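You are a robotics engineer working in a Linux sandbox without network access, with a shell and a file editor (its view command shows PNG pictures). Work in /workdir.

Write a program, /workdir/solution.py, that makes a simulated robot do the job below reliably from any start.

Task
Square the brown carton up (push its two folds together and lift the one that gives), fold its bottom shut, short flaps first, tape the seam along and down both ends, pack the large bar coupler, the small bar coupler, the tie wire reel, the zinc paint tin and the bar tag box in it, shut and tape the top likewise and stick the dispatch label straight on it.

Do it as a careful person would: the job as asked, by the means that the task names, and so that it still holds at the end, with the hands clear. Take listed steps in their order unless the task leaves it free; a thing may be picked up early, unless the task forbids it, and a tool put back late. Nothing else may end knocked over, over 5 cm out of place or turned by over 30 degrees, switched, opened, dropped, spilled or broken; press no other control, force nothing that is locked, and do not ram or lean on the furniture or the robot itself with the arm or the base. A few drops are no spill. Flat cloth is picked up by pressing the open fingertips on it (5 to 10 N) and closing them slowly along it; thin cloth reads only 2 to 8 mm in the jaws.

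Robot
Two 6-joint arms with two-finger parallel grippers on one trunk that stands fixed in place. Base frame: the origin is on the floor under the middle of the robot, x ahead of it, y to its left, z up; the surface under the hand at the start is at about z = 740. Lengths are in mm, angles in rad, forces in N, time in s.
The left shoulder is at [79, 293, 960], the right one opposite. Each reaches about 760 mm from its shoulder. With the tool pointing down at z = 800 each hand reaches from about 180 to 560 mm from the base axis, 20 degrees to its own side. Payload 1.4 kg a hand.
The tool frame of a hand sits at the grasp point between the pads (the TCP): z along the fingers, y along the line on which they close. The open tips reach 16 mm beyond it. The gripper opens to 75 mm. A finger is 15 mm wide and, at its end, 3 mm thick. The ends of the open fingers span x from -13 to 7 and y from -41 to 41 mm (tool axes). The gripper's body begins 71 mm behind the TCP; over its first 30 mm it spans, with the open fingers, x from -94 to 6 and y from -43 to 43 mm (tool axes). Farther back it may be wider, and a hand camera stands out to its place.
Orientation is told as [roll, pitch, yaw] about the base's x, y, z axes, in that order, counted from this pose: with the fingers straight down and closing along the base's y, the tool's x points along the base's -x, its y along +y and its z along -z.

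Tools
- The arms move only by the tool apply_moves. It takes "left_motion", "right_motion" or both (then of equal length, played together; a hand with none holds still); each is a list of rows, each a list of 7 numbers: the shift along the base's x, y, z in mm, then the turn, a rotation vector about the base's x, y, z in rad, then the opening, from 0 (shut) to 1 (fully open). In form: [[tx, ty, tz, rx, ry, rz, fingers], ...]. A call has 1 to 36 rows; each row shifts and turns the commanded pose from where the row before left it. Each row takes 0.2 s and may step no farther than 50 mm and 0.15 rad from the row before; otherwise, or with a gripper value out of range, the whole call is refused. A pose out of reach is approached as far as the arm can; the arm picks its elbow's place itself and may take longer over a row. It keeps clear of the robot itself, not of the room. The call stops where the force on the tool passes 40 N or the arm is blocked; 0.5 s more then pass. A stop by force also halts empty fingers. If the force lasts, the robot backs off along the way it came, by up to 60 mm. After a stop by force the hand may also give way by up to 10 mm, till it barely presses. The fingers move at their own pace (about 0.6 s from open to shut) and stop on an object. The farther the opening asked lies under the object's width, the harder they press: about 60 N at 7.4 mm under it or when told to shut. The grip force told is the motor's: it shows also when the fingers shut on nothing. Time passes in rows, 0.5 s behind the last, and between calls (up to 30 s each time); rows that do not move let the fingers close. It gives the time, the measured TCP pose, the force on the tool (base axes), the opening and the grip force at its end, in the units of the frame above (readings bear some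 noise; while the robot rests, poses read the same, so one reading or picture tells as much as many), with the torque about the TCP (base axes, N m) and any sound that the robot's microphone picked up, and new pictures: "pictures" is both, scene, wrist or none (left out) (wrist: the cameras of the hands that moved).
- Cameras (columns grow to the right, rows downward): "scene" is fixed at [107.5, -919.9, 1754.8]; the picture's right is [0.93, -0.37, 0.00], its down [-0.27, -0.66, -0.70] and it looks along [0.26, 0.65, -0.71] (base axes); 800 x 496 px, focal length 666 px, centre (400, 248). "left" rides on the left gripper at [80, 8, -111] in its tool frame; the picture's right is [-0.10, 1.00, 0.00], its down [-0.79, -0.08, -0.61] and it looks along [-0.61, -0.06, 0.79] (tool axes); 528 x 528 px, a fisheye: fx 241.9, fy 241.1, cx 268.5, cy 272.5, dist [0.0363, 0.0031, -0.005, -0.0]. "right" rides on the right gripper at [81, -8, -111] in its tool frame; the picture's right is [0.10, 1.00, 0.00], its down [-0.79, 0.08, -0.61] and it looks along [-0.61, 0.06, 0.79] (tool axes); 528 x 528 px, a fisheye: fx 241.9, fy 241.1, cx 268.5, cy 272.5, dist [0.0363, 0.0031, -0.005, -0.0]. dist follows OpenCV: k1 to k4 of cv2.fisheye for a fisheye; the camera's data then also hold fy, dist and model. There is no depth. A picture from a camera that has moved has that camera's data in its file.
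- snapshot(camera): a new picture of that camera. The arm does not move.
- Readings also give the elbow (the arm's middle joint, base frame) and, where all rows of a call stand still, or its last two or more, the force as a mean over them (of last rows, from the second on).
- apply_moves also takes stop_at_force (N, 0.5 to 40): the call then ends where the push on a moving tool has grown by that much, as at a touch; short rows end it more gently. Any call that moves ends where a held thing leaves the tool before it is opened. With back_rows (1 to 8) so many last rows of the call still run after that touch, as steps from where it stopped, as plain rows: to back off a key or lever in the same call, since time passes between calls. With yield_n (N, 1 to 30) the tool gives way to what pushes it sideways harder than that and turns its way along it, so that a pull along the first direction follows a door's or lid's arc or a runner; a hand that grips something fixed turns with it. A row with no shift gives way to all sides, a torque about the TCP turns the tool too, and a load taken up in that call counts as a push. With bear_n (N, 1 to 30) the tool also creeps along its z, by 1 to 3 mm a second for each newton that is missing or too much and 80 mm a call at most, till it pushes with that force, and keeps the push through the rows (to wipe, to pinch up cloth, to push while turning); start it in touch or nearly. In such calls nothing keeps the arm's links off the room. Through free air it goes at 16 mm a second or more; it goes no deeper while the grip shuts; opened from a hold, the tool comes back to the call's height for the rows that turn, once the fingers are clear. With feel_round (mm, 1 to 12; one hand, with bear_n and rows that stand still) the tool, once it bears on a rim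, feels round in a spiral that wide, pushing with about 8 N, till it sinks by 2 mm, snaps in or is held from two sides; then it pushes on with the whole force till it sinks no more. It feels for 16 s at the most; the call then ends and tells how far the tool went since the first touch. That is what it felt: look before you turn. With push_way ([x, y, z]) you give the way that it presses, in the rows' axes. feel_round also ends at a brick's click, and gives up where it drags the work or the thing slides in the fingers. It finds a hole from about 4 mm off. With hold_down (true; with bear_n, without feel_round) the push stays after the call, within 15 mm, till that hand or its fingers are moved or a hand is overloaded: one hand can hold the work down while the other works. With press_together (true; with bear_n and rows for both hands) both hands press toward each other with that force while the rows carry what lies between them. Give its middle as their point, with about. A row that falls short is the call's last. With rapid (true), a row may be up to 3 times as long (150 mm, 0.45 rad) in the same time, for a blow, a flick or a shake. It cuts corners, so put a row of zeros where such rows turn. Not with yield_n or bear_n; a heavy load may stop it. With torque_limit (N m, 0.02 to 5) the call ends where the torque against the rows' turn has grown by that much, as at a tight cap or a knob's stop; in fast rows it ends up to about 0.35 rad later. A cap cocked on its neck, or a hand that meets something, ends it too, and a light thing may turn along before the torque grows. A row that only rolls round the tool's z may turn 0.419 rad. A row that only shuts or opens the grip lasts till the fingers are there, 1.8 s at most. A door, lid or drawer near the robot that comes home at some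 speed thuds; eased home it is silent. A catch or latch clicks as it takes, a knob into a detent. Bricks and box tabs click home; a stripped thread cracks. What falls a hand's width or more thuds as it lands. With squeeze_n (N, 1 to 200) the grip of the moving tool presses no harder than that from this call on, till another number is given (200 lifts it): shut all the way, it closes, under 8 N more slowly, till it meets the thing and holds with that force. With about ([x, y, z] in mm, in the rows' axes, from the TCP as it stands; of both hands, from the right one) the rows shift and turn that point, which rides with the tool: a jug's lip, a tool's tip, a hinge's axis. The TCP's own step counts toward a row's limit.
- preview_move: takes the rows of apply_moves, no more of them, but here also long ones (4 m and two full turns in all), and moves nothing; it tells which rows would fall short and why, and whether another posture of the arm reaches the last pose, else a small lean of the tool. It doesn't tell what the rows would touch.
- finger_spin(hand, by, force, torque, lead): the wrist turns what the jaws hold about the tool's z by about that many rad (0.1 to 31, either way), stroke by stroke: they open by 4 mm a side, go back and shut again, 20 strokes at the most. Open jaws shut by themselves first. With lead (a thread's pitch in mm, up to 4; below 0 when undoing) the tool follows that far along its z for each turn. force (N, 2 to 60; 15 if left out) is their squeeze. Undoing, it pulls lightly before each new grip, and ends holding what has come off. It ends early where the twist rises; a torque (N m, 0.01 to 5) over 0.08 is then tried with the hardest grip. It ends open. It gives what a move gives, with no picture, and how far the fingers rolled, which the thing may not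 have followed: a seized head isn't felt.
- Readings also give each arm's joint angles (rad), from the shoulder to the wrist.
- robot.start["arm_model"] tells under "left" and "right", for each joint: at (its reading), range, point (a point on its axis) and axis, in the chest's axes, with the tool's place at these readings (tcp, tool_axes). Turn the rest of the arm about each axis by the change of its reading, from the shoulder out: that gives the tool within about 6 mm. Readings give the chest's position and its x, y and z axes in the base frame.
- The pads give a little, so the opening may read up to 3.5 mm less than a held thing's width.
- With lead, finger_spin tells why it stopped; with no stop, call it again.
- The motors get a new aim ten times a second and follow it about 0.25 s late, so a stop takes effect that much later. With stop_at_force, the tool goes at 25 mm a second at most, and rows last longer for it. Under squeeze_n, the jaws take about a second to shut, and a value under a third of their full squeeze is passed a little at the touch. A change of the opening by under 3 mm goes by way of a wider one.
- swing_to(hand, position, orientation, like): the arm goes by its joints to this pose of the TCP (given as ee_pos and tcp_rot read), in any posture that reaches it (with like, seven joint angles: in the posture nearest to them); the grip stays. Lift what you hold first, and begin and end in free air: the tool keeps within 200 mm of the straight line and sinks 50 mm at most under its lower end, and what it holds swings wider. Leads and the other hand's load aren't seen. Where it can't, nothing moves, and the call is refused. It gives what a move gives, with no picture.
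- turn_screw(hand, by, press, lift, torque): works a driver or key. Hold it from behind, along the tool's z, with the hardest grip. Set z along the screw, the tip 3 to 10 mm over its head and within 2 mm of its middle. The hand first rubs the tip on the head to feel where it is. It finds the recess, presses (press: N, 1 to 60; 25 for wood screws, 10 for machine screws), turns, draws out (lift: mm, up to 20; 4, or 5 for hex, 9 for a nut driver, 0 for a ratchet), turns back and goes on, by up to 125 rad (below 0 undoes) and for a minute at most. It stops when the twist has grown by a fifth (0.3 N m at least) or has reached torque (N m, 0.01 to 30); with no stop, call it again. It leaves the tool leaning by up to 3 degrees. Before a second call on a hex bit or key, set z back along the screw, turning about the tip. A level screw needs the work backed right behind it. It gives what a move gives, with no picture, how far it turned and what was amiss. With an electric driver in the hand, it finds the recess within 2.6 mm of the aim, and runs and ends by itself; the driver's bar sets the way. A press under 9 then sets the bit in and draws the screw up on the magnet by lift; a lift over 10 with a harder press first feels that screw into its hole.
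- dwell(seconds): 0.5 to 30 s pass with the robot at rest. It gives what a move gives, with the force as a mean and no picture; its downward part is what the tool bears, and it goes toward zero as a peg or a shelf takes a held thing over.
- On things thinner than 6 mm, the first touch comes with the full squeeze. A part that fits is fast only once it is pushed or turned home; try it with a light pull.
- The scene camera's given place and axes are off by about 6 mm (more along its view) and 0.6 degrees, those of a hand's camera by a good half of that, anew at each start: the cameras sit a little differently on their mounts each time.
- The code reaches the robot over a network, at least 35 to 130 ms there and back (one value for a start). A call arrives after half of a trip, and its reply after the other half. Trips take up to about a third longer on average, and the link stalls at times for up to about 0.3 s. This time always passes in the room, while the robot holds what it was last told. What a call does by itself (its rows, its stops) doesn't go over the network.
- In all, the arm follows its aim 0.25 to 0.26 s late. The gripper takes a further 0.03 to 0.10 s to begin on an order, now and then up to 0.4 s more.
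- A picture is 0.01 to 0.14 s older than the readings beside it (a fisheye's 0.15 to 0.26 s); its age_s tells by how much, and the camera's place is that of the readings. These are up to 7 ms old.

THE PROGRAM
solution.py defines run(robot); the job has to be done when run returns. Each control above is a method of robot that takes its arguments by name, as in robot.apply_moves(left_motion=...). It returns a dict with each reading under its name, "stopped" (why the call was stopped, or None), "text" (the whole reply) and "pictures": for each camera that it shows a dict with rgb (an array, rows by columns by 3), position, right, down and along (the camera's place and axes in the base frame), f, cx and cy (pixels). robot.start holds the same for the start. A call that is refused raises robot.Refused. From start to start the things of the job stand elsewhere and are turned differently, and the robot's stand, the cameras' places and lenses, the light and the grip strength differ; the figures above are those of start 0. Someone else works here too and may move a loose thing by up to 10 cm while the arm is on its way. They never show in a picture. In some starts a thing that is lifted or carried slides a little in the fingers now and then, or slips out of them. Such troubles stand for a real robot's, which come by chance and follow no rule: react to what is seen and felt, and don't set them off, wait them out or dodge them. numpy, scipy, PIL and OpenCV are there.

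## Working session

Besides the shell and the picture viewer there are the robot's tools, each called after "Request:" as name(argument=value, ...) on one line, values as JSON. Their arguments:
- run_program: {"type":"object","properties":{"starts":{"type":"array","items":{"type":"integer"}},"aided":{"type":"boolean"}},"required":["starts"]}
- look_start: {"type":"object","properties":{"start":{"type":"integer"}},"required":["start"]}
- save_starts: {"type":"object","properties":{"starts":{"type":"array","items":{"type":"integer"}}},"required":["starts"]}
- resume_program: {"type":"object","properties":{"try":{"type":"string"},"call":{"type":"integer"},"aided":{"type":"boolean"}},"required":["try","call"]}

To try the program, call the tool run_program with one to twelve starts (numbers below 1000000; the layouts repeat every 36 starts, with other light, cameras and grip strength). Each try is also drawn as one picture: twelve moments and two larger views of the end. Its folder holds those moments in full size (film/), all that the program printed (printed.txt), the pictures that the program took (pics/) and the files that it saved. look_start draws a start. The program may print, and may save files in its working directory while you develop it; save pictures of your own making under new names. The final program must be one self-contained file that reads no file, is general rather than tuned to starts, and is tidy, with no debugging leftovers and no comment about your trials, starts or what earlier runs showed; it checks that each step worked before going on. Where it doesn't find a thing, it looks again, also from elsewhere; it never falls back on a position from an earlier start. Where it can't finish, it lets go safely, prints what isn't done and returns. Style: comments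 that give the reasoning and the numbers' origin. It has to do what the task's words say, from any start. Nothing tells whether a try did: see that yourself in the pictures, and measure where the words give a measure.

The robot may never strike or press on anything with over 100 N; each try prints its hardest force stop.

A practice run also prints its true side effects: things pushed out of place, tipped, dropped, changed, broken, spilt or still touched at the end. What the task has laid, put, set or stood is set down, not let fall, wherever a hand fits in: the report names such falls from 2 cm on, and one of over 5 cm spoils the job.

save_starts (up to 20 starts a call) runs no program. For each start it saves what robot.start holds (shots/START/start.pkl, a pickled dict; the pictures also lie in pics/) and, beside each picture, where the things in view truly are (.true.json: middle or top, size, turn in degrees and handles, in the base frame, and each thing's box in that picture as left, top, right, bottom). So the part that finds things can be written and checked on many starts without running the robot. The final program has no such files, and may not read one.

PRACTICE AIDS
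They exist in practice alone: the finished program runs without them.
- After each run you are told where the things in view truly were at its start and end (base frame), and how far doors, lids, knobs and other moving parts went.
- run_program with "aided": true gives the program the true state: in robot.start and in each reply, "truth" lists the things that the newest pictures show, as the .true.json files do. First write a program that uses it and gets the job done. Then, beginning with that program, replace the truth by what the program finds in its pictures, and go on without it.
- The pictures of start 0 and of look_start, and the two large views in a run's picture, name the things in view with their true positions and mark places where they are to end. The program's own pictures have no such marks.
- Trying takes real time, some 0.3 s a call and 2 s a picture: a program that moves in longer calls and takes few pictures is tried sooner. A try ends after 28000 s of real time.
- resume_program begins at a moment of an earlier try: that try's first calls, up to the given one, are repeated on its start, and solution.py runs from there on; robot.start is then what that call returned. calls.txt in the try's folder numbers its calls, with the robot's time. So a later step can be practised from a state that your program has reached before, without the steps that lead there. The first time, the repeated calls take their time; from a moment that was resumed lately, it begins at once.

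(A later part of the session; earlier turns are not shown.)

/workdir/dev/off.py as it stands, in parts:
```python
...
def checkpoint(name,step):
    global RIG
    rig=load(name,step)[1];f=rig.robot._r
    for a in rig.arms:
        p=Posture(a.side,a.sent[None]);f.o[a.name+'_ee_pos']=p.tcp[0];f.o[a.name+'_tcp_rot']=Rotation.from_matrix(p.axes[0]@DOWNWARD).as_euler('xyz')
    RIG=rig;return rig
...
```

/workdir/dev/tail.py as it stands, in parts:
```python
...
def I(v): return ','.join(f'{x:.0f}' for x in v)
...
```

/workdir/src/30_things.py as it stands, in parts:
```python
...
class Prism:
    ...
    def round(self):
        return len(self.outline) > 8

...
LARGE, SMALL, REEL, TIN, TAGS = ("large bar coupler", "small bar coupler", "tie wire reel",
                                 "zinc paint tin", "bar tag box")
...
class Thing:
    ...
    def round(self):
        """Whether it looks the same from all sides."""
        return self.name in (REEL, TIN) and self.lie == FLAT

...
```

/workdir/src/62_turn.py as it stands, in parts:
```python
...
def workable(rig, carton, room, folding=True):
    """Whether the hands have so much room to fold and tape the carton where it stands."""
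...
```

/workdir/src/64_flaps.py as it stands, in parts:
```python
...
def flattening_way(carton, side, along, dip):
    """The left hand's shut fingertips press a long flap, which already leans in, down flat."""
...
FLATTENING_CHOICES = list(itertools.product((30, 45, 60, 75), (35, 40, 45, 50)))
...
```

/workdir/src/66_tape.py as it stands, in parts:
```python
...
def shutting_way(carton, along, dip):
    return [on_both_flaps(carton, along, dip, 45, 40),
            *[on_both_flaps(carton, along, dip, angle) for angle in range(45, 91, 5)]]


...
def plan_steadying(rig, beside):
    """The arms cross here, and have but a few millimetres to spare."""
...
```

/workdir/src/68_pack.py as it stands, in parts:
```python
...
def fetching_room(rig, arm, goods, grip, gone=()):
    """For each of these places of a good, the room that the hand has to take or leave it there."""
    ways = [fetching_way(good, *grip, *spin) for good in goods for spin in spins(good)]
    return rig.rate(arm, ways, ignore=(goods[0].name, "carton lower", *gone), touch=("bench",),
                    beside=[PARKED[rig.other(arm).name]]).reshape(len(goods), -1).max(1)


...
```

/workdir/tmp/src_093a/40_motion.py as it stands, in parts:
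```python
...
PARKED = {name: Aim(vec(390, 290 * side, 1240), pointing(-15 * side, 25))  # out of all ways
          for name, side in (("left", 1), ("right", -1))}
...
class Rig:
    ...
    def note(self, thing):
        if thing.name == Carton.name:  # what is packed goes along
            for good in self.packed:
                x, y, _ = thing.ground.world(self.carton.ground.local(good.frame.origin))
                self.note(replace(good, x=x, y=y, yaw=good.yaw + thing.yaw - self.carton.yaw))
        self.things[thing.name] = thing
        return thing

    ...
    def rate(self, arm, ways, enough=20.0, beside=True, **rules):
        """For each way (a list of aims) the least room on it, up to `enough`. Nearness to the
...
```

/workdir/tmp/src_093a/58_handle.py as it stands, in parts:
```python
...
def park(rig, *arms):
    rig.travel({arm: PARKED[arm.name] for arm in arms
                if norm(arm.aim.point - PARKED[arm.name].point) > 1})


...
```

```bash
cd /workdir; echo "--1001"; awk '/^== 5/,/SETBACK 286/' runs/097_start1001/out.txt | cut -c1-150 | head -48; echo "--68"; awk '/^== 6/,/SETBACK 316/' runs/097_start68/out.txt | cut -c1-150| head -30; echo "--63"; awk '/^== 5/,/SETBACK 472/' runs/097_start63/out.txt | grep -v "search\|grasp" | cut -c1-330| head -70
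```

```text
--1001
== 5 turn the carton over call 226 t 428.9 pics 89 cpu 82 wall 961
  place 10 8,455,-137,6
  match 0.87 0.81 479 455,-131,8,88,90,90
  carry dict_values([(70, 60, 15, -180), (80, 80, 15, -120)])
  match 0.94 0.78 504 449,-139,8,90,0,0
  match 0.90 0.28 536 402,-147,6,88,90,90
  place 10 16,460,-153,6
  match 0.93 0.66 475 448,-137,7,90,0,0
  match 0.93 0.81 427 450,-140,8,90,0,0
  match 0.93 0.81 427 450,-140,8,90,0,0
  carry dict_values([(70, 70, 25, -180), (80, 70, 15, -90)])
  match 0.76 0.18 525 456,-156,-3,90,-8,-2
  match 0.75 0.16 545 496,-166,1,90,0,0
  match 0.89 0.56 281 436,-165,8,90,0,-6
  match 0.86 0.45 241 482,-157,9,90,0,0
  match 0.90 0.54 205 448,-157,9,90,-8,2
  match 0.88 0.45 320 443,-164,8,90,-2,-2
  match 0.86 0.35 374 490,-158,8,90,0,0
  match 0.88 0.48 322 450,-162,8,90,-8,2
  match 0.87 0.45 346 440,-165,8,90,0,-4
  match 0.88 0.38 306 455,-161,7,90,-6,2
  match 0.86 0.32 358 498,-154,8,90,0,0
  match 0.79 0.31 323 447,-163,7,90,-4,12
  match 0.88 0.38 324 447,-162,8,90,-2,-4
  match 0.80 0.33 328 452,-162,6,90,-8,16
turn the carton over: the carton does not look as it should
SETBACK 264 the carton does not look as it should ['turn_over:2210', 'tip_over:2187', 'carry:2141', 'locate_carton:1747']
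 264  l at 296,-59,1074 lag -1,-2,-2 0,0,-0 F 0,0,-1 gap 0.0
 264  r at 477,-309,865 lag 1,-1,-1 -0,0,-0 F 0,0,0 gap 0.0
      truth 458,-157,8,115 bbf=90 fbf=90 lbf=90? rbf=90 btf=1 ftf=1 ltf=1? rtf=1 bw=92 lw=88? rw=88
  match 0.71 0.35 289 463,-162,7,90,-20,24
  match 0.78 0.27 361 497,-166,0,90,0,0
  match 0.77 0.33 282 458,-167,-4,90,16,2
  match 0.79 0.44 228 446,-165,8,90,-8,14
  match 0.78 0.36 287 486,-162,5,90,0,0
  match 0.78 0.47 252 445,-162,2,90,2,10
  match 0.78 0.42 245 464,-163,8,90,-20,24
  match 0.84 0.36 266 466,-167,-2,90,-8,2
  match 0.83 0.26 329 502,-160,5,90,0,0
  match 0.86 0.31 257 462,-166,-1,90,0,0
  match 0.87 0.48 252 467,-161,6,90,-20,0
  match 0.83 0.39 255 460,-167,-4,90,-2,2
  match 0.81 0.38 297 448,-165,9,90,-8,14
  match 0.84 0.26 334 497,-169,1,90,0,0
  match 0.83 0.29 300 453,-165,-1,90,-2,-2
  match 0.84 0.41 309 464,-161,8,90,-20,26
  match 0.83 0.33 297 453,-167,-4,90,8,-2
  match 0.88 0.56 278 466,-162,7,90,-20,0
--68
== 6 pack the large bar coupler call 239 t 437.7 pics 102 cpu 68 wall 984
  search large bar coupler 0 740 0.45 239,195 -> 0.81 255,197,22 true 263,195,756
   ** 244  {'right hand out of reach, approached as far as the arm can': "row 4 (row 4: the arm would meet the robot's body; short by 9.0 mm and 0.0 r
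pack the large bar coupler: a finger has come down on the large bar coupler
SETBACK 244 a finger has come down on the large bar coupler ['pack:3065', 'take_up:2999', 'fetch:2833', 'take:1804']
 244  l at 390,293,1239 lag 0,3,-1 -0,-0,0 F -0,0,-0 gap 0.0
 244  r at 254,198,767 lag -1,1,11 -0,-0,0 F -1,-0,-0 gap 75.2
      truth 463,-129,8,90 bbf=90 fbf=90 lbf=90 rbf=90? btf=1 ftf=1? ltf=1 rtf=2? bw=92 lw=88 rw=88?
  match 0.84 0.81 283 459,-136,7,90,2,-2
  search bar tag box 0 740 0.76 519,324 -> 0.96 517,321,-85 true 520,325,755
  search tie wire reel 0 740 0.52 444,207 -> 0.96 444,209,0 true 448,210,755
  search zinc paint tin 0 740 0.53 332,333 -> 0.96 332,334,0 true 333,336,760
  search small bar coupler 0 740 0.67 365,202 -> 0.96 363,203,7 true 366,204,753
  search large bar coupler 0 740 0.60 263,195 -> 0.87 261,193,23 true 263,195,756
  search large bar coupler 2 740 0.57 272,203 -> 0.69 262,200,29 true 263,195,756
  search large bar coupler 0 740 0.62 263,195 -> 0.86 261,193,23 true 263,195,756
  search large bar coupler 2 740 0.54 272,200 -> 0.66 261,200,28 true 263,195,756
  search large bar coupler 0 740 0.46 239,194 -> 0.80 254,200,22 true 263,195,756
   ** 271  {'right hand out of reach, approached as far as the arm can': "row 3 (row 3: the arm would meet the robot's body; short by 4.0 mm and 0.0 r
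   ** 272  {'right hand out of reach, approached as far as the arm can': "row 1 (row 1: the arm would meet the robot's body; short by 9.0 mm and 0.0 r
pack the large bar coupler: right hand out of reach, approached as far as the arm can: row 1 (row 1: the arm would meet the robot's body; short by 9.0
SETBACK 272 right hand out of reach, approached as far as the arm can: row 1 (row 1: the arm would meet the robot's body; short by 9.0 mm and 0.0 rad)
 272  l at 391,292,1238 lag 0,0,0 0,0,0 F 0,0,0 gap 0.0
 272  r at 251,204,760 lag 0,0,0 0,0,0 F 0,-0,1 gap 75.2
      truth 463,-129,8,90 bbf=90 fbf=90 lbf=90 rbf=90? btf=1 ftf=1? ltf=1 rtf=2? bw=92 lw=88 rw=88?
  match 0.83 0.81 282 459,-136,7,90,2,-2
  search bar tag box 0 740 0.86 519,320 -> 0.97 517,320,-85 true 520,325,755
  search tie wire reel 0 740 0.63 445,209 -> 0.95 444,209,0 true 448,210,755
  search zinc paint tin 0 740 0.52 332,337 -> 0.92 331,336,0 true 333,336,760
  search small bar coupler 0 740 0.32 362,205 -> 0.95 362,204,6 true 366,204,753
--63
== 5 turn the carton over call 174 t 340.5 pics 71 cpu 52 wall 758
  place 10 0,440,-137,6
  match 0.90 0.84 482 448,-142,1,89,90,90
  carry dict_values([(70, 70, 15, -150), (70, 80, 15, -120)])
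  match 0.92 0.71 452 438,-142,7,90,0,0
  match 0.86 0.35 493 398,-141,13,89,90,90
  place 10 0,460,-137,6
  match 0.92 0.60 402 438,-143,7,90,0,0
  match 0.92 0.62 300 437,-136,7,90,0,0
  match 0.92 0.62 300 437,-136,7,90,0,0
  match 0.92 0.73 371 438,-143,7,90,0,0
  match 0.92 0.73 371 438,-143,7,90,0,0
  match 0.92 0.73 371 438,-143,7,90,0,0
  carry dict_values([(70, 70, 25, -180), (80, 70, 15, -60)])
  match 0.94 0.82 477 460,-135,4,90,0,0
  match 0.88 0.46 449 502,-133,5,90,0,0
== 6 pack the large bar coupler call 204 t 391.6 pics 87 cpu 64 wall 866
  shift large bar coupler (0, 0) 360,100,60,40
  stow large bar coupler 8 -14,-97,0,91,36,-2,4,7
  match 0.81 0.81 148 462,-136,4,90,0,2
  stow large bar coupler 8 -15,-97,0,92,36,-3,5,5
== 7 pack the small bar coupler call 242 t 469.1 pics 94 cpu 69 wall 988
  shift small bar coupler (0, -12) 360,80,165,39
  stow small bar coupler 10 35,24,0,91,-4,-15,-12,-8
  match 0.93 0.84 177 462,-136,3,90,0,2
  stow small bar coupler 10 35,24,0,91,-4,-15,-12,-8
== 8 pack the tie wire reel call 277 t 529.6 pics 100 cpu 74 wall 1071
  shift tie wire reel (0, 0) 360,80,0,40
pack the tie wire reel: a finger has come down on the tie wire reel
SETBACK 298 a finger has come down on the tie wire reel ['pack:3065', 'take_up:2999', 'fetch:2833', 'take:1804']
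 298  l at 390,292,1240 lag -0,2,0 0,0,-0 F -0,-0,0 gap 0.0
 298  r at 383,87,775 lag 7,4,20 1,-3,-1 F -1,-2,5 gap 74.9
      truth 464,-143,3,90 bbf=90 fbf=90 lbf=90 rbf=90 btf=0 ftf=1 ltf=1 rtf=1? bw=92 lw=88 rw=88?
  match 0.87 0.79 254 462,-135,3,90,0,2
  stow tie wire reel 9 50,-43,0,129,21,-10,-11,4
  match 0.87 0.80 170 463,-137,5,90,0,4
  stow tie wire reel 9 49,-43,0,128,22,-11,-9,3
== 9 pack the zinc paint tin call 337 t 627.6 pics 122 cpu 85 wall 1203
  shift zinc paint tin (0, 0) 360,80,0,40
  stow zinc paint tin 7 -20,-49,0,89,17,-2,3,11
  match 0.85 0.84 173 468,-135,3,90,0,4
  stow zinc paint tin 7 -21,-50,0,89,18,-3,5,8
== 10 pack the bar tag box call 372 t 688.0 pics 128 cpu 91 wall 1276
  shift bar tag box (0, -36) 360,80,0,37
   ** 386 stopped in row 1 (left hand): the force on the tool passed its limit at 40 N (the readings are from after the stop); the commanded pose is now the measured one {'stopped in row 1 (left hand)': 'the force on the tool passed its limit at 40 N (the readings are from after the stop); the commanded pose is now the measured 
pack the bar tag box: stopped in row 1 (left hand): the force on the tool passed its limit at 40 N (the readings are from after the stop); the commanded pose is now the measured one
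SETBACK 386 stopped in row 1 (left hand): the force on the tool passed its limit at 40 N (the readings are from after the stop); the commanded pose is now the measured one ['pack:3065', 'take_up:2998', 'pass_on:2983', 'shift:2881', 'put:1817', 'release:860', 'grip:846', 'send:794', 'heed:811']
 386  l at 369,78,748 lag 0,0,0 0,0,0 F -0,0,-0 gap 65.1
 386  r at 391,-290,1240 lag 0,0,0 0,0,0 F -0,-1,-1 gap 0.0
      truth 467,-141,2,90 bbf=90 fbf=90 lbf=90 rbf=90 btf=0 ftf=1 ltf=1 rtf=1? bw=92 lw=88 rw=88
  match 0.84 0.79 311 465,-134,3,90,2,2
  stow bar tag box 3 -19,18,0,90,-9,0,5,12
  match 0.85 0.89 154 465,-135,3,90,0,2
  stow bar tag box 3 -19,18,0,89,-10,-2,-1,19
== 11 fold the top in call 418 t 758.6 pics 139 cpu 97 wall 1375
  match 0.86 0.61 392 464,-134,3,90,0,4
  match 0.75 0.86 318 464,-136,3,90,0,2
  match 0.74 0.86 318 464,-136,3,90,0,2
  short dict_values([(75, 30, 15), (90, 30, 82)])
      truth 467,-141,2,90 bbf=90 fbf=90? lbf=90 rbf=90 btf=0 ftf=1 ltf=135 rtf=122 bw=92 lw=88 rw=88
  match 0.83 0.73 250 464,-135,3,90,0,4
  long far (0, 82)
      truth 476,-146,-1,90 bbf=90 fbf=90 lbf=90 rbf=90 btf=-1 ftf=83 ltf=89 rtf=95 bw=88 lw=92 rw=92
  match 0.89 0.79 558 471,-134,0,90,0,40
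== 12 tape the top call 445 t 808.0 pics 151 cpu 105 wall 1464
      truth 476,-146,-1,90 bbf=90 fbf=90 lbf=90? rbf=90 btf=-1 ftf=40 ltf=84 rtf=89 bw=88 lw=92 rw=92
  match 0.83 0.78 288 471,-134,0,90,-2,42
  long near (6, 82)
      truth 477,-143,-1,90 bbf=90 fbf=90 lbf=90? rbf=90 btf=82 ftf=35 ltf=89 rtf=89 bw=90 lw=90 rw=90
  match 0.88 0.80 552 473,-136,-1,90,42,34
```

```bash
cd /workdir; cat dev/off.py; cat dev/sh.py; awk '/^== 4/,/SETBACK 358/' runs/097_start55/out.txt | cut -c1-140 | grep -v "0.00 -\|match" | awk '!/search/ || $0 ~ /-> 0\.[4-9]|-> 1\./' | head -70
```

```text
"""offline helpers: exec(open('/workdir/dev/off.py').read())"""
import os; os.environ['OPENBLAS_NUM_THREADS']='1'
import glob,json
from PIL import Image
for _f in sorted(glob.glob('/workdir/src/*.py'))+['/workdir/dev/tail.py']: exec(compile(open(_f).read(),_f,'exec'))
LIMIT=1e9
class Fake:
    class Refused(Exception): pass
    def __init__(s,start): s.start=dict(start); s.o={k:v for k,v in start.items() if k not in('pictures','arm_model')}; s.o['time_s']=0
    def apply_moves(s,**k):
        o=dict(s.o);n=0
        for h in('left','right'):
            p=np.array(o[h+'_ee_pos']);R=Rotation.from_euler('xyz',o[h+'_tcp_rot']).as_matrix()
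            for r in k.get(h+'_motion',[]):
                assert norm(r[:3])<50 and norm(r[3:6])<0.15,r
                p=p+r[:3];R=rotation(r[3:6])@R;o[h+'_finger_gap']=r[6]*75;n=len(k[h+'_motion'])
            o[h+'_ee_pos']=p;o[h+'_tcp_rot']=Rotation.from_matrix(R).as_euler('xyz')
        o['time_s']=round(o['time_s']+n*.2+.6,1);s.o=o;return o
    def snapshot(s,camera): return {'pictures':{camera:s.start['pictures'][camera]}}
    def dwell(s,seconds): return s.o
    def swing_to(s,**k): return s.o
def shot(n):
    global RIG
    RIG=Rig(Tap(Fake(pickle.load(open(f'/workdir/shots/{n}/start.pkl','rb')))));return RIG
class Run:
    def __init__(s,name):
        s.dir=f'/workdir/runs/{name}';s.log=pickle.load(open(s.dir+'/log.pkl','rb'));s.meta=s.log['views'];s.files={}
        for c in('left','right','scene'):
            fs=sorted(glob.glob(f'{s.dir}/pics/*_{c}.png'),key=lambda f:int(os.path.basename(f).split('_')[0]));ms=[i for i,m in enumerate(s.meta) if m['camera']==c]
            s.files.update(zip(ms,fs[len(fs)-len(ms):]))
    def rig(s,i): return _loads(s.meta[i]['rig'],shot(0).robot)
    def view(s,i,rig=None):
        f=s.files[i];p=json.load(open(f.replace('.png','.json')));p['rgb']=np.array(Image.open(f).convert('RGB'))
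        assert int(p['rgb'][::7,::7].sum())==s.meta[i]['sum'],f
        r=_loads(s.meta[i]['rig']);v=View.__new__(View);_vi(v,r,s.meta[i]['camera'],p)
        if rig: v.place(rig)
        v.index=i;return v
def draw(view,prisms,others=(),im=None,col=(255,0,255),spacing=6):
    im=view.rgb.copy() if im is None else im
    for u in view.outline(prisms,others,spacing)[2]: im[int(round(u[1])),int(round(u[0]))]=col
    return im
def mont(ims,cols,w,names=None,out='/workdir/tmp/a.png'):
    ims=[cv2.resize(i,(w,int(i.shape[0]*w/i.shape[1])),interpolation=cv2.INTER_AREA) for i in ims];h=max(i.shape[0] for i in ims)
    M=np.full((h*((len(ims)-1)//cols+1),w*cols,3),255,np.uint8)
    for k,i in enumerate(ims):
        if names: cv2.putText(i,str(names[k]),(2,12),0,.45,(255,255,0))
        M[k//cols*h:k//cols*h+i.shape[0],k%cols*w:k%cols*w+w]=i
    Image.fromarray(M).save(out)
def true_thing(T,name):
    t=T.get(name)
    if not t: return None
    off={LARGE:90,SMALL:90,TAGS:0,REEL:0,TIN:0,FEEDER:-90,LABEL:-90,GUN:0}[name]
    return Thing(name,t['centre'][0],t['centre'][1],t['yaw']+off,t['foot_top_z'][0])
def crop(v,p,mm,im=None,out=120):
    u=v.project(p);h=mm*v.lens['f']/norm(p-v.frame.origin);k=out/2/h
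    return cv2.warpAffine(v.rgb if im is None else im,np.array([[k,0,out/2-k*u[0]],[0,k,out/2-k*u[1]]]),(out,out),flags=cv2.INTER_CUBIC),(lambda px:(px-u)*k+out/2)
def cropdraw(v,prisms,mm,out=120,others=(),spacing=8,centre=None):
    im,f=crop(v,prisms[0].frame.origin if centre is None else centre,mm,out=out)
    for u in f(v.outline(prisms,others,spacing)[2]): cv2.circle(im,(int(round(u[0])),int(round(u[1]))),1 if out>150 else 0,(255,0,255),-1)
    return im
def load(name,step=1):
    r=Run(name);rig=_loads(r.log['cps'][step][2],shot(0).robot)
    if name.startswith('051'):
        rig.casts={}
        for m in r.meta: g=_loads(m['rig']);g.casts={};m['rig']=_dumps(g)
    return r,rig
import inspect
_s=open('/workdir/src/50_vision.py').read();_s=_s[_s.index('def fit('):_s.index('def hand_cameras')]
exec(_s.replace('def fit(','def fit_size(').replace("np.array([f.axes for f in frames])","np.array([p.frame.axes*p.extent/o.extent for p,o in zip(model(trial),prisms)])"))
def layout(n):
    rig=shot(n);rig.things,rig.bench,rig.fixtures=_loads(pickle.load(open('/workdir/tmp/lay2.pkl','rb'))[n]);return rig
def checkpoint(name,step):
    global RIG
    rig=load(name,step)[1];f=rig.robot._r
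    for a in rig.arms:
        p=Posture(a.side,a.sent[None]);f.o[a.name+'_ee_pos']=p.tcp[0];f.o[a.name+'_tcp_rot']=Rotation.from_matrix(p.axes[0]@DOWNWARD).as_euler('xyz')
    RIG=rig;return rig
Rig.dropped=set()
# sh.py run width cols view... | cA-B[cams] for calls
exec(open('/workdir/dev/off.py').read())
r=Run(sys.argv[1]);ids=[]
for a in sys.argv[4:]:
    m=re.match(r'c(\d+)-(\d+)([lrs]*)',a)
    ids+=[i for i,v in enumerate(r.meta) if int(m[1])<=v['call']<=int(m[2]) and v['camera'][0] in (m[3] or 'lrs')] if m else [int(a)]
mont([np.array(Image.open(r.files[i]).convert('RGB')) for i in ids],int(sys.argv[3]),int(sys.argv[2]),[f"{i}@{r.meta[i]['call']}" for i in ids])
== 4 tape the bottom call 112 t 196.9 pics 54 cpu 38 wall 470
      truth 429,-141,3,90 bbf=40 fbf=-1 lbf=87 rbf=88 btf=0? ftf=0? ltf=0 rtf=-0 bw=92 lw=88 rw=88
  long near (0, 82)
      truth 429,-140,3,90 bbf=40 fbf=83 lbf=90 rbf=89 btf=0? ftf=1 ltf=0 rtf=-0 bw=91 lw=89 rw=89
      truth 430,-140,3,90 bbf=40 fbf=42 lbf=88 rbf=88 btf=0? ftf=1? ltf=0 rtf=-0 bw=92 lw=88 rw=88
  search tape gun 0 740 0.67 437,-500 -> 0.74 428,-501,11 true 504,-471,769
  gun 22
  grasp tape gun 21.8 of 20
  shut (30, 35)
  in hand [ 1.6  3.2 -0.2] 0.9473684210526315
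  steady 19 -21,35,-49,60,-51
  roller -2,-141,6
   ** 146  {'heard': 'rip, rip'}
  roller -1,-110,70
   ** 149  {'heard': 'rip, rip'}
  roller 1,-75,65
   ** 152  {'heard': 'rip, rip, rip, rip'}
   ** 155  {'heard': 'rip'}
  roller -1,139,42
   ** 157  {'heard': 'rip, rip'}
  roller 1,171,18
   ** 161  {'heard': 'snap'}
  carry back 20,20,20,20
tape the bottom: the tape gun has slipped out of the fingers
SETBACK 164 the tape gun has slipped out of the fingers ['tape:2756', 'return_gun:2665', 'lay_gun:2655', 'travel:948', 'follow:971', '_play2
 164  l at 393,292,1242 lag 0,0,0 0,0,0 F -0,-1,-0 gap 0.0
 164  r at 513,-521,814 lag 0,0,0 0,0,0 F -1,1,-0 gap 0.0
      truth 430,-140,3,90 bbf=90 fbf=90 lbf=90? rbf=90 btf=1 ftf=1? ltf=0? rtf=-0 bw=92 lw=88? rw=88
   ** 168 stopped in row 1 (right hand): the held thing left the tool; the commanded pose is now the measured one {'stopped in row 1 (right 
  search tape gun 3 740 0.41 492,-565 -> 0.41 495,-566,40 true 551,-525,786
  search tape gun 5 740 0.56 497,-585 -> 0.67 495,-578,40 true 551,-525,786
  search tape gun 5 740 0.57 495,-580 -> 0.64 496,-578,40 true 551,-525,786
  search tape gun 5 740 0.65 497,-580 -> 0.75 497,-579,42 true 551,-525,786
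  shove tape gun -39,46 (30, 42, 135) 0,0
  search tape gun 5 740 0.55 487,-560 -> 0.66 482,-558,62 true 513,-486,786
  search tape gun 5 740 0.55 482,-560 -> 0.63 482,-558,62 true 513,-486,786
  search tape gun 5 740 0.48 487,-560 -> 0.68 485,-556,62 true 513,-486,786
  shove tape gun -53,29 (-70, 75, 45) 0,0
  search tape gun 5 740 0.38 462,-545 -> 0.78 462,-546,80 true 466,-466,786
  search tape gun 5 740 0.46 457,-545 -> 0.70 462,-546,80 true 466,-466,786
  search tape gun 5 740 0.51 457,-560 -> 0.72 462,-548,81 true 466,-466,786
  gun 0
  grasp tape gun 33.9 of 20
tape the bottom: the fingers have missed the tape gun
SETBACK 219 the fingers have missed the tape gun ['tape:2756', 'return_gun:2664', 'fetch_gun:2592', 'take:1805', 'grasp:854']
 219  l at 390,288,1240 lag 0,-2,0 -0,-0,-0 F -0,0,0 gap 0.0
 219  r at 465,-436,762 lag -0,-0,4 -0,0,-0 F 0,1,2 gap 33.9
      truth 430,-140,3,90 bbf=90 fbf=90 lbf=90? rbf=90 btf=1 ftf=1? ltf=0? rtf=-0? bw=92 lw=88? rw=88
  search tape gun 5 740 0.49 457,-545 -> 0.66 461,-547,80 true 467,-466,786
  search tape gun 5 740 0.49 457,-545 -> 0.66 462,-547,80 true 467,-466,786
  search tape gun 5 740 0.40 442,-600 -> 0.66 465,-546,81 true 467,-466,786
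  shove tape gun -59,11 (-90, 75, 0) 0,0
  search tape gun 4 740 0.38 447,-550 -> 0.48 442,-545,98 true 421,-462,786
  search tape gun 5 740 0.41 437,-545 -> 0.76 441,-542,97 true 421,-462,786
  search tape gun 4 740 0.38 452,-550 -> 0.43 440,-552,96 true 421,-462,786
  search tape gun 5 740 0.42 452,-555 -> 0.64 443,-540,98 true 421,-462,786
  search tape gun 5 740 0.53 432,-545 -> 0.68 443,-544,99 true 421,-462,786
  shove tape gun -59,-9 (-90, 75, -180) 0,0
  search tape gun 4 740 0.51 412,-550 -> 0.48 418,-542,118 true 370,-474,786
  search tape gun 5 740 0.54 412,-550 -> 0.69 419,-544,118 true 370,-474,786
  search tape gun 5 740 0.50 407,-550 -> 0.68 419,-545,118 true 370,-474,786
  search tape gun 5 740 0.49 422,-555 -> 0.73 420,-545,118 true 370,-474,786
  gun 0
  grasp tape gun 33.9 of 20
tape the bottom: the fingers have missed the tape gun
SETBACK 269 the fingers have missed the tape gun ['tape:2756', 'return_gun:2664', 'fetch_gun:2592', 'take:1805', 'grasp:854']
 269  l at 390,290,1241 lag 0,-0,1 0,-0,-0 F 0,0,-0 gap 0.0
 269  r at 355,-453,761 lag -0,-0,4 -0,0,0 F -1,1,4 gap 33.9
      truth 430,-140,3,90 bbf=90 fbf=90 lbf=90? rbf=90 btf=1 ftf=1? ltf=0? rtf=-0? bw=92 lw=88? rw=88
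  search tape gun 5 740 0.51 427,-540 -> 0.76 420,-544,118 true 372,-473,786
```

```bash
cd /workdir; python3 dev/sh.py 097_start1001 400 3 c249-253 c265-267; awk '/HOOK/,/SETBACK 476/' runs/097_start70/out.txt | grep match | head -12 | tr '\n' ';';echo; awk '/HOOK/,/SETBACK 506/' runs/097_start1054/out.txt | grep match | head -12| tr '\n' ';'; echo; for s in 66 67 69 62 71; do awk '/HOOK/,/== 13/' runs/097_start$s/out.txt | awk '/gun back|move gun|shove|SETB/ || (/search/ && $0 ~ /-> 0\.[5-9]|-> 1\./)' | cut -c1-100 | head -12; done
```

```text
  match 0.62 0.85 240 460,-135,7,90,90,90;  match 0.62 0.86 239 460,-135,7,90,78,76;  match 0.62 0.85 240 460,-135,7,90,90,90;  match 0.67 0.74 288 463,-136,6,90,90,90;  match 0.64 0.65 327 463,-137,6,90,48,18;  match 0.67 0.74 288 463,-136,6,90,90,90;  match 0.67 0.74 288 463,-136,6,90,90,90;  match 0.68 0.78 347 461,-137,7,90,90,90;  match 0.67 0.83 350 462,-137,7,90,78,78;  match 0.68 0.78 347 461,-137,7,90,90,90;  match 0.67 0.78 347 461,-137,7,90,90,90;  match 0.67 0.78 347 461,-137,7,90,90,90;
  match 0.63 0.60 187 462,-135,7,90,90,90;  match 0.62 0.59 197 461,-133,7,90,36,60;  match 0.63 0.60 187 462,-135,7,90,90,90;  match 0.66 0.72 311 463,-134,7,90,90,90;  match 0.64 0.71 319 463,-134,7,90,50,72;  match 0.66 0.72 311 463,-134,7,90,90,90;  match 0.65 0.72 311 463,-134,7,90,90,90;  match 0.61 0.62 227 463,-135,8,90,90,90;  match 0.60 0.62 255 463,-135,7,90,42,64;  match 0.61 0.62 227 463,-135,8,90,90,90;  match 0.62 0.62 227 463,-135,8,90,90,90;  match 0.61 0.62 227 463,-135,8,90,90,90;
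SETBACK 459 the tape gun has slipped out of the fingers ['tape:2755', 'carry_back:3454', 'carry_back
  search tape gun 0 844 0.58 447,-126 -> 0.89 443,-108,-84 true 465,-192,874
  search tape gun 4 844 0.38 452,-118 -> 0.56 452,-107,-91 true 465,-192,874
  search tape gun 5 844 0.37 457,-103 -> 0.63 457,-109,-92 true 465,-192,874
  search tape gun 0 844 0.61 447,-107 -> 0.94 445,-107,-85 true 465,-192,874
  search tape gun 0 844 0.53 447,-126 -> 0.94 445,-109,-86 true 465,-192,874
  move gun (180, 10) 13
  search tape gun 0 740 0.62 417,-607 -> 0.70 418,-606,10 true 499,-573,769
  gun back 1,-1
SETBACK 501 the tape gun has slipped out of the fingers ['tape:2755', 'carry_back:3454', 'carry_back
  search tape gun 0 844 0.64 458,-96 -> 0.92 460,-99,-84 true 477,-187,874
  search tape gun 0 844 0.55 458,-98 -> 0.89 459,-98,-84 true 477,-187,874
  search tape gun 0 844 0.62 453,-82 -> 0.73 456,-95,-82 true 477,-187,874
  search tape gun 0 740 0.69 453,-459 -> 0.67 446,-460,26 true 506,-409,769
  gun back 16,15
SETBACK 463 the tape gun has slipped out of the fingers ['tape:2755', 'carry_back:3454', 'carry_back
SETBACK 485 the carton does not look as it should ['recover:3302', 'locate_carton:1747']
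SETBACK 505 the carton does not look as it should ['recover:3302', 'locate_carton:1747']
  search tape gun 0 844 0.55 458,-121 -> 0.91 454,-101,-77 true 478,-185,873
  search tape gun 5 844 0.34 458,-103 -> 0.61 456,-103,-82 true 478,-185,873
  search tape gun 0 844 0.56 453,-100 -> 0.88 454,-100,-77 true 478,-185,873
  search tape gun 0 844 0.63 453,-104 -> 0.97 451,-98,-77 true 478,-185,873
  search tape gun 0 740 0.58 393,-506 -> 0.80 391,-507,20 true 456,-465,769
  gun back 12,9
SETBACK 496 the tape gun has slipped out of the fingers ['tape:2755', 'carry_back:3454', 'carry_back
SETBACK 533 the tape gun is not to be seen ['recover:3304', 'find_fallen:1646', 'locate:1633']
  search tape gun 0 844 0.62 414,20 -> 0.95 416,20,-69 true 462,-63,874
  search tape gun 5 844 0.32 424,18 -> 0.52 419,18,-71 true 462,-63,874
  search tape gun 0 844 0.60 414,21 -> 0.97 416,20,-69 true 462,-63,874
  search tape gun 3 844 0.34 419,13 -> 0.51 417,18,111 true 462,-63,874
  search tape gun 0 844 0.55 414,21 -> 1.00 411,23,-68 true 462,-63,874
  move gun (180, -10) 13
SETBACK 556 a finger has come down on the tape gun ['tape:2756', 'return_gun:2667', 'move_gun:2553',
  search tape gun 3 740 0.32 444,21 -> 0.60 443,10,-70 true 462,-63,874
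  search tape gun 0 844 0.64 419,19 -> 0.95 416,20,-68 true 462,-63,874
  search tape gun 5 844 0.36 429,22 -> 0.50 422,38,-65 true 462,-63,874
SETBACK 536 the tape gun has slipped out of the fingers ['tape:2755', 'carry_back:3454', 'carry_back
  search tape gun 0 844 0.68 410,36 -> 0.95 409,38,-66 true 459,-39,873
  search tape gun 0 844 0.59 410,34 -> 0.93 409,38,-66 true 459,-39,873
  search tape gun 3 844 0.32 420,11 -> 0.50 426,-1,-66 true 459,-39,873
  search tape gun 0 844 0.55 405,39 -> 0.92 407,40,-66 true 459,-39,873
  search tape gun 0 740 0.63 440,-449 -> 0.74 436,-451,22 true 510,-406,769
  gun back 14,13
```

View /workdir/tmp/a.png

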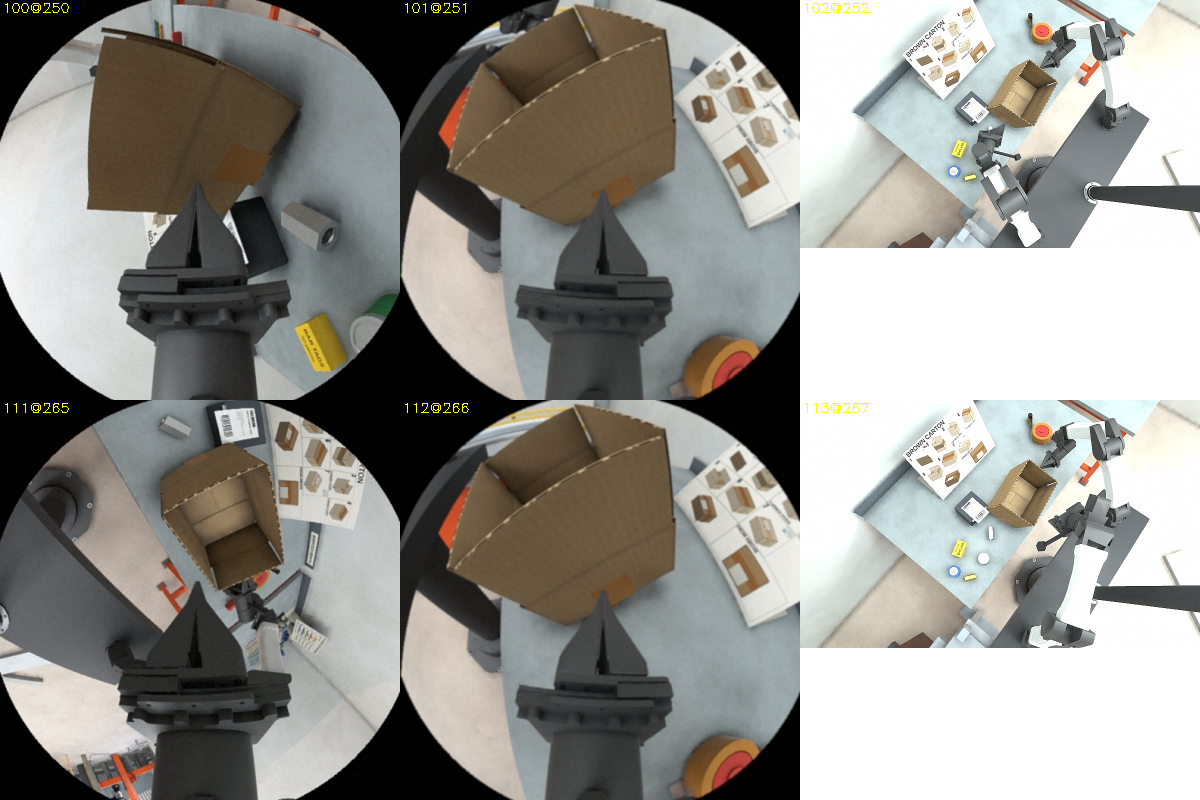

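```bash
cd /workdir; cat dev/dry.py | head -50; cat > tmp/q1.py <<'E'
exec(open('/workdir/dev/off.py').read())
rig=checkpoint('097_start63',12);park(rig,*rig.arms);print(rig.left.faults.round(3).tolist())
for x,y,yaw in ((460,-137,6),(464,-136,3),(473,-136,-1),(480,-145,-3)):
    c=rig.note(replace(rig.carton,x=x,y=y,yaw=yaw,upper=(90,90,42,34)))
    print(x,y,yaw,'flat',I(rig.rate(rig.left,[flattening_way(c,'far',*ch) for ch in itertools.product((45,75,90,105),(20,28,35,45))],ignore=('carton',))))
    print('   shut',I(rig.rate(rig.left,[shutting_way(c,*ch) for ch in FLATTENING_CHOICES],ignore=('carton',))),workable(rig,c,3,False),workable(rig,c,0));plan_steadying(rig,[PARKED['right']])
rig=checkpoint('097_start68',6);g=rig.things[LARGE];print(g,[fetching_room(rig,rig.right,[g,replace(g,x=255,y=197)],gr) for gr in((90,-24),(90,36))])
E
python3 tmp/q1.py; grep -h "  shut" runs/09[127]*/out.txt | sort | uniq -c; grep -c "  long" runs/09[127]*/out.txt | cut -d: -f2 | sort | uniq -c
```

```text
# dry run of the steps on the stored layouts, perception stubbed out:  dry.py first last layouts...
exec(open('/workdir/dev/off.py').read())
look=lambda rig,*c:[]
def locate_carton(rig,views,*g): return rig.carton
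def locate(rig,name,*a,**k): return rig.things[name]
def unfold(rig,hold,h):
    rig.move({a:[hold[a](11,0,11)] for a in rig.arms});return 11
if os.path.exists('/workdir/dev/stubs.py'): exec(open('/workdir/dev/stubs.py').read())
if __name__=='__main__':
  for n in sys.argv[3:] or range(36):
    rig=checkpoint(n,int(sys.argv[1])) if '_' in str(n) else layout(int(n));o=[];t0=time.time()
    for name,step in STEPS[int(sys.argv[1]):int(sys.argv[2])+1]:
        try: step(rig);c=rig.carton;o.append(f"{rig.robot.last['time_s']:.0f}s")
        except Setback as e: o.append(f"{name} FAILS {e} "+' '.join(f'{x.name}:{x.lineno}' for x in traceback.extract_tb(e.__traceback__)[1:4]));break
    c=rig.carton;print(n,*o,I([c.x,c.y,c.yaw]),'cpu %.0f'%(time.time()-t0),flush=True)
[-0.0, -0.004, -0.005, 0.046, 0.026, 0.013, 3.912, 5.745, 1.967, 0.01, -0.011, -0.0, 2.769, 4.23, 2.297, -0.001, -0.002, -0.002, 0.007]
460 -137 6 flat 20,20,18,-290,20,20,20,3,20,20,20,10,20,20,20,15
   shut 20,20,20,19,20,20,20,20,20,20,20,20,20,20,20,20 True True
  steady 3 -1,40,-72,64,-25
464 -136 3 flat 20,20,7,-405,20,20,16,-289,20,20,19,-237,20,20,20,-188
   shut 20,20,20,13,20,20,20,19,20,20,20,20,20,20,20,20 True True
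  steady 6 2,35,-92,60,9
473 -136 -1 flat 20,1,-342,-600,20,12,-260,-498,20,14,-225,-453,20,16,-194,-411
   shut 20,20,14,-202,20,20,18,7,20,20,20,13,20,20,20,17 True True
  steady 5 18,40,-66,62,19
480 -145 -3 flat 9,-324,-501,-757,14,-257,-423,-658,16,-231,-389,-615,17,-209,-361,-575
   shut 20,14,-198,-328,20,17,6,-268,20,20,12,-212,20,20,16,4 False False
  steady 4 23,41,-61,60,26
Thing(name='large bar coupler', x=np.float64(259.6085046338255), y=np.float64(193.58230199747905), yaw=np.float64(22.287039124448984), foot=740.0, lie=0) [array([ 4.3, -0.3]), array([-400. , -415.1])]
      3   shut (30, 35)
     30   shut (30, 40)
     29   shut (30, 45)
      3 0
      4 2
     26 4
      3 5
```

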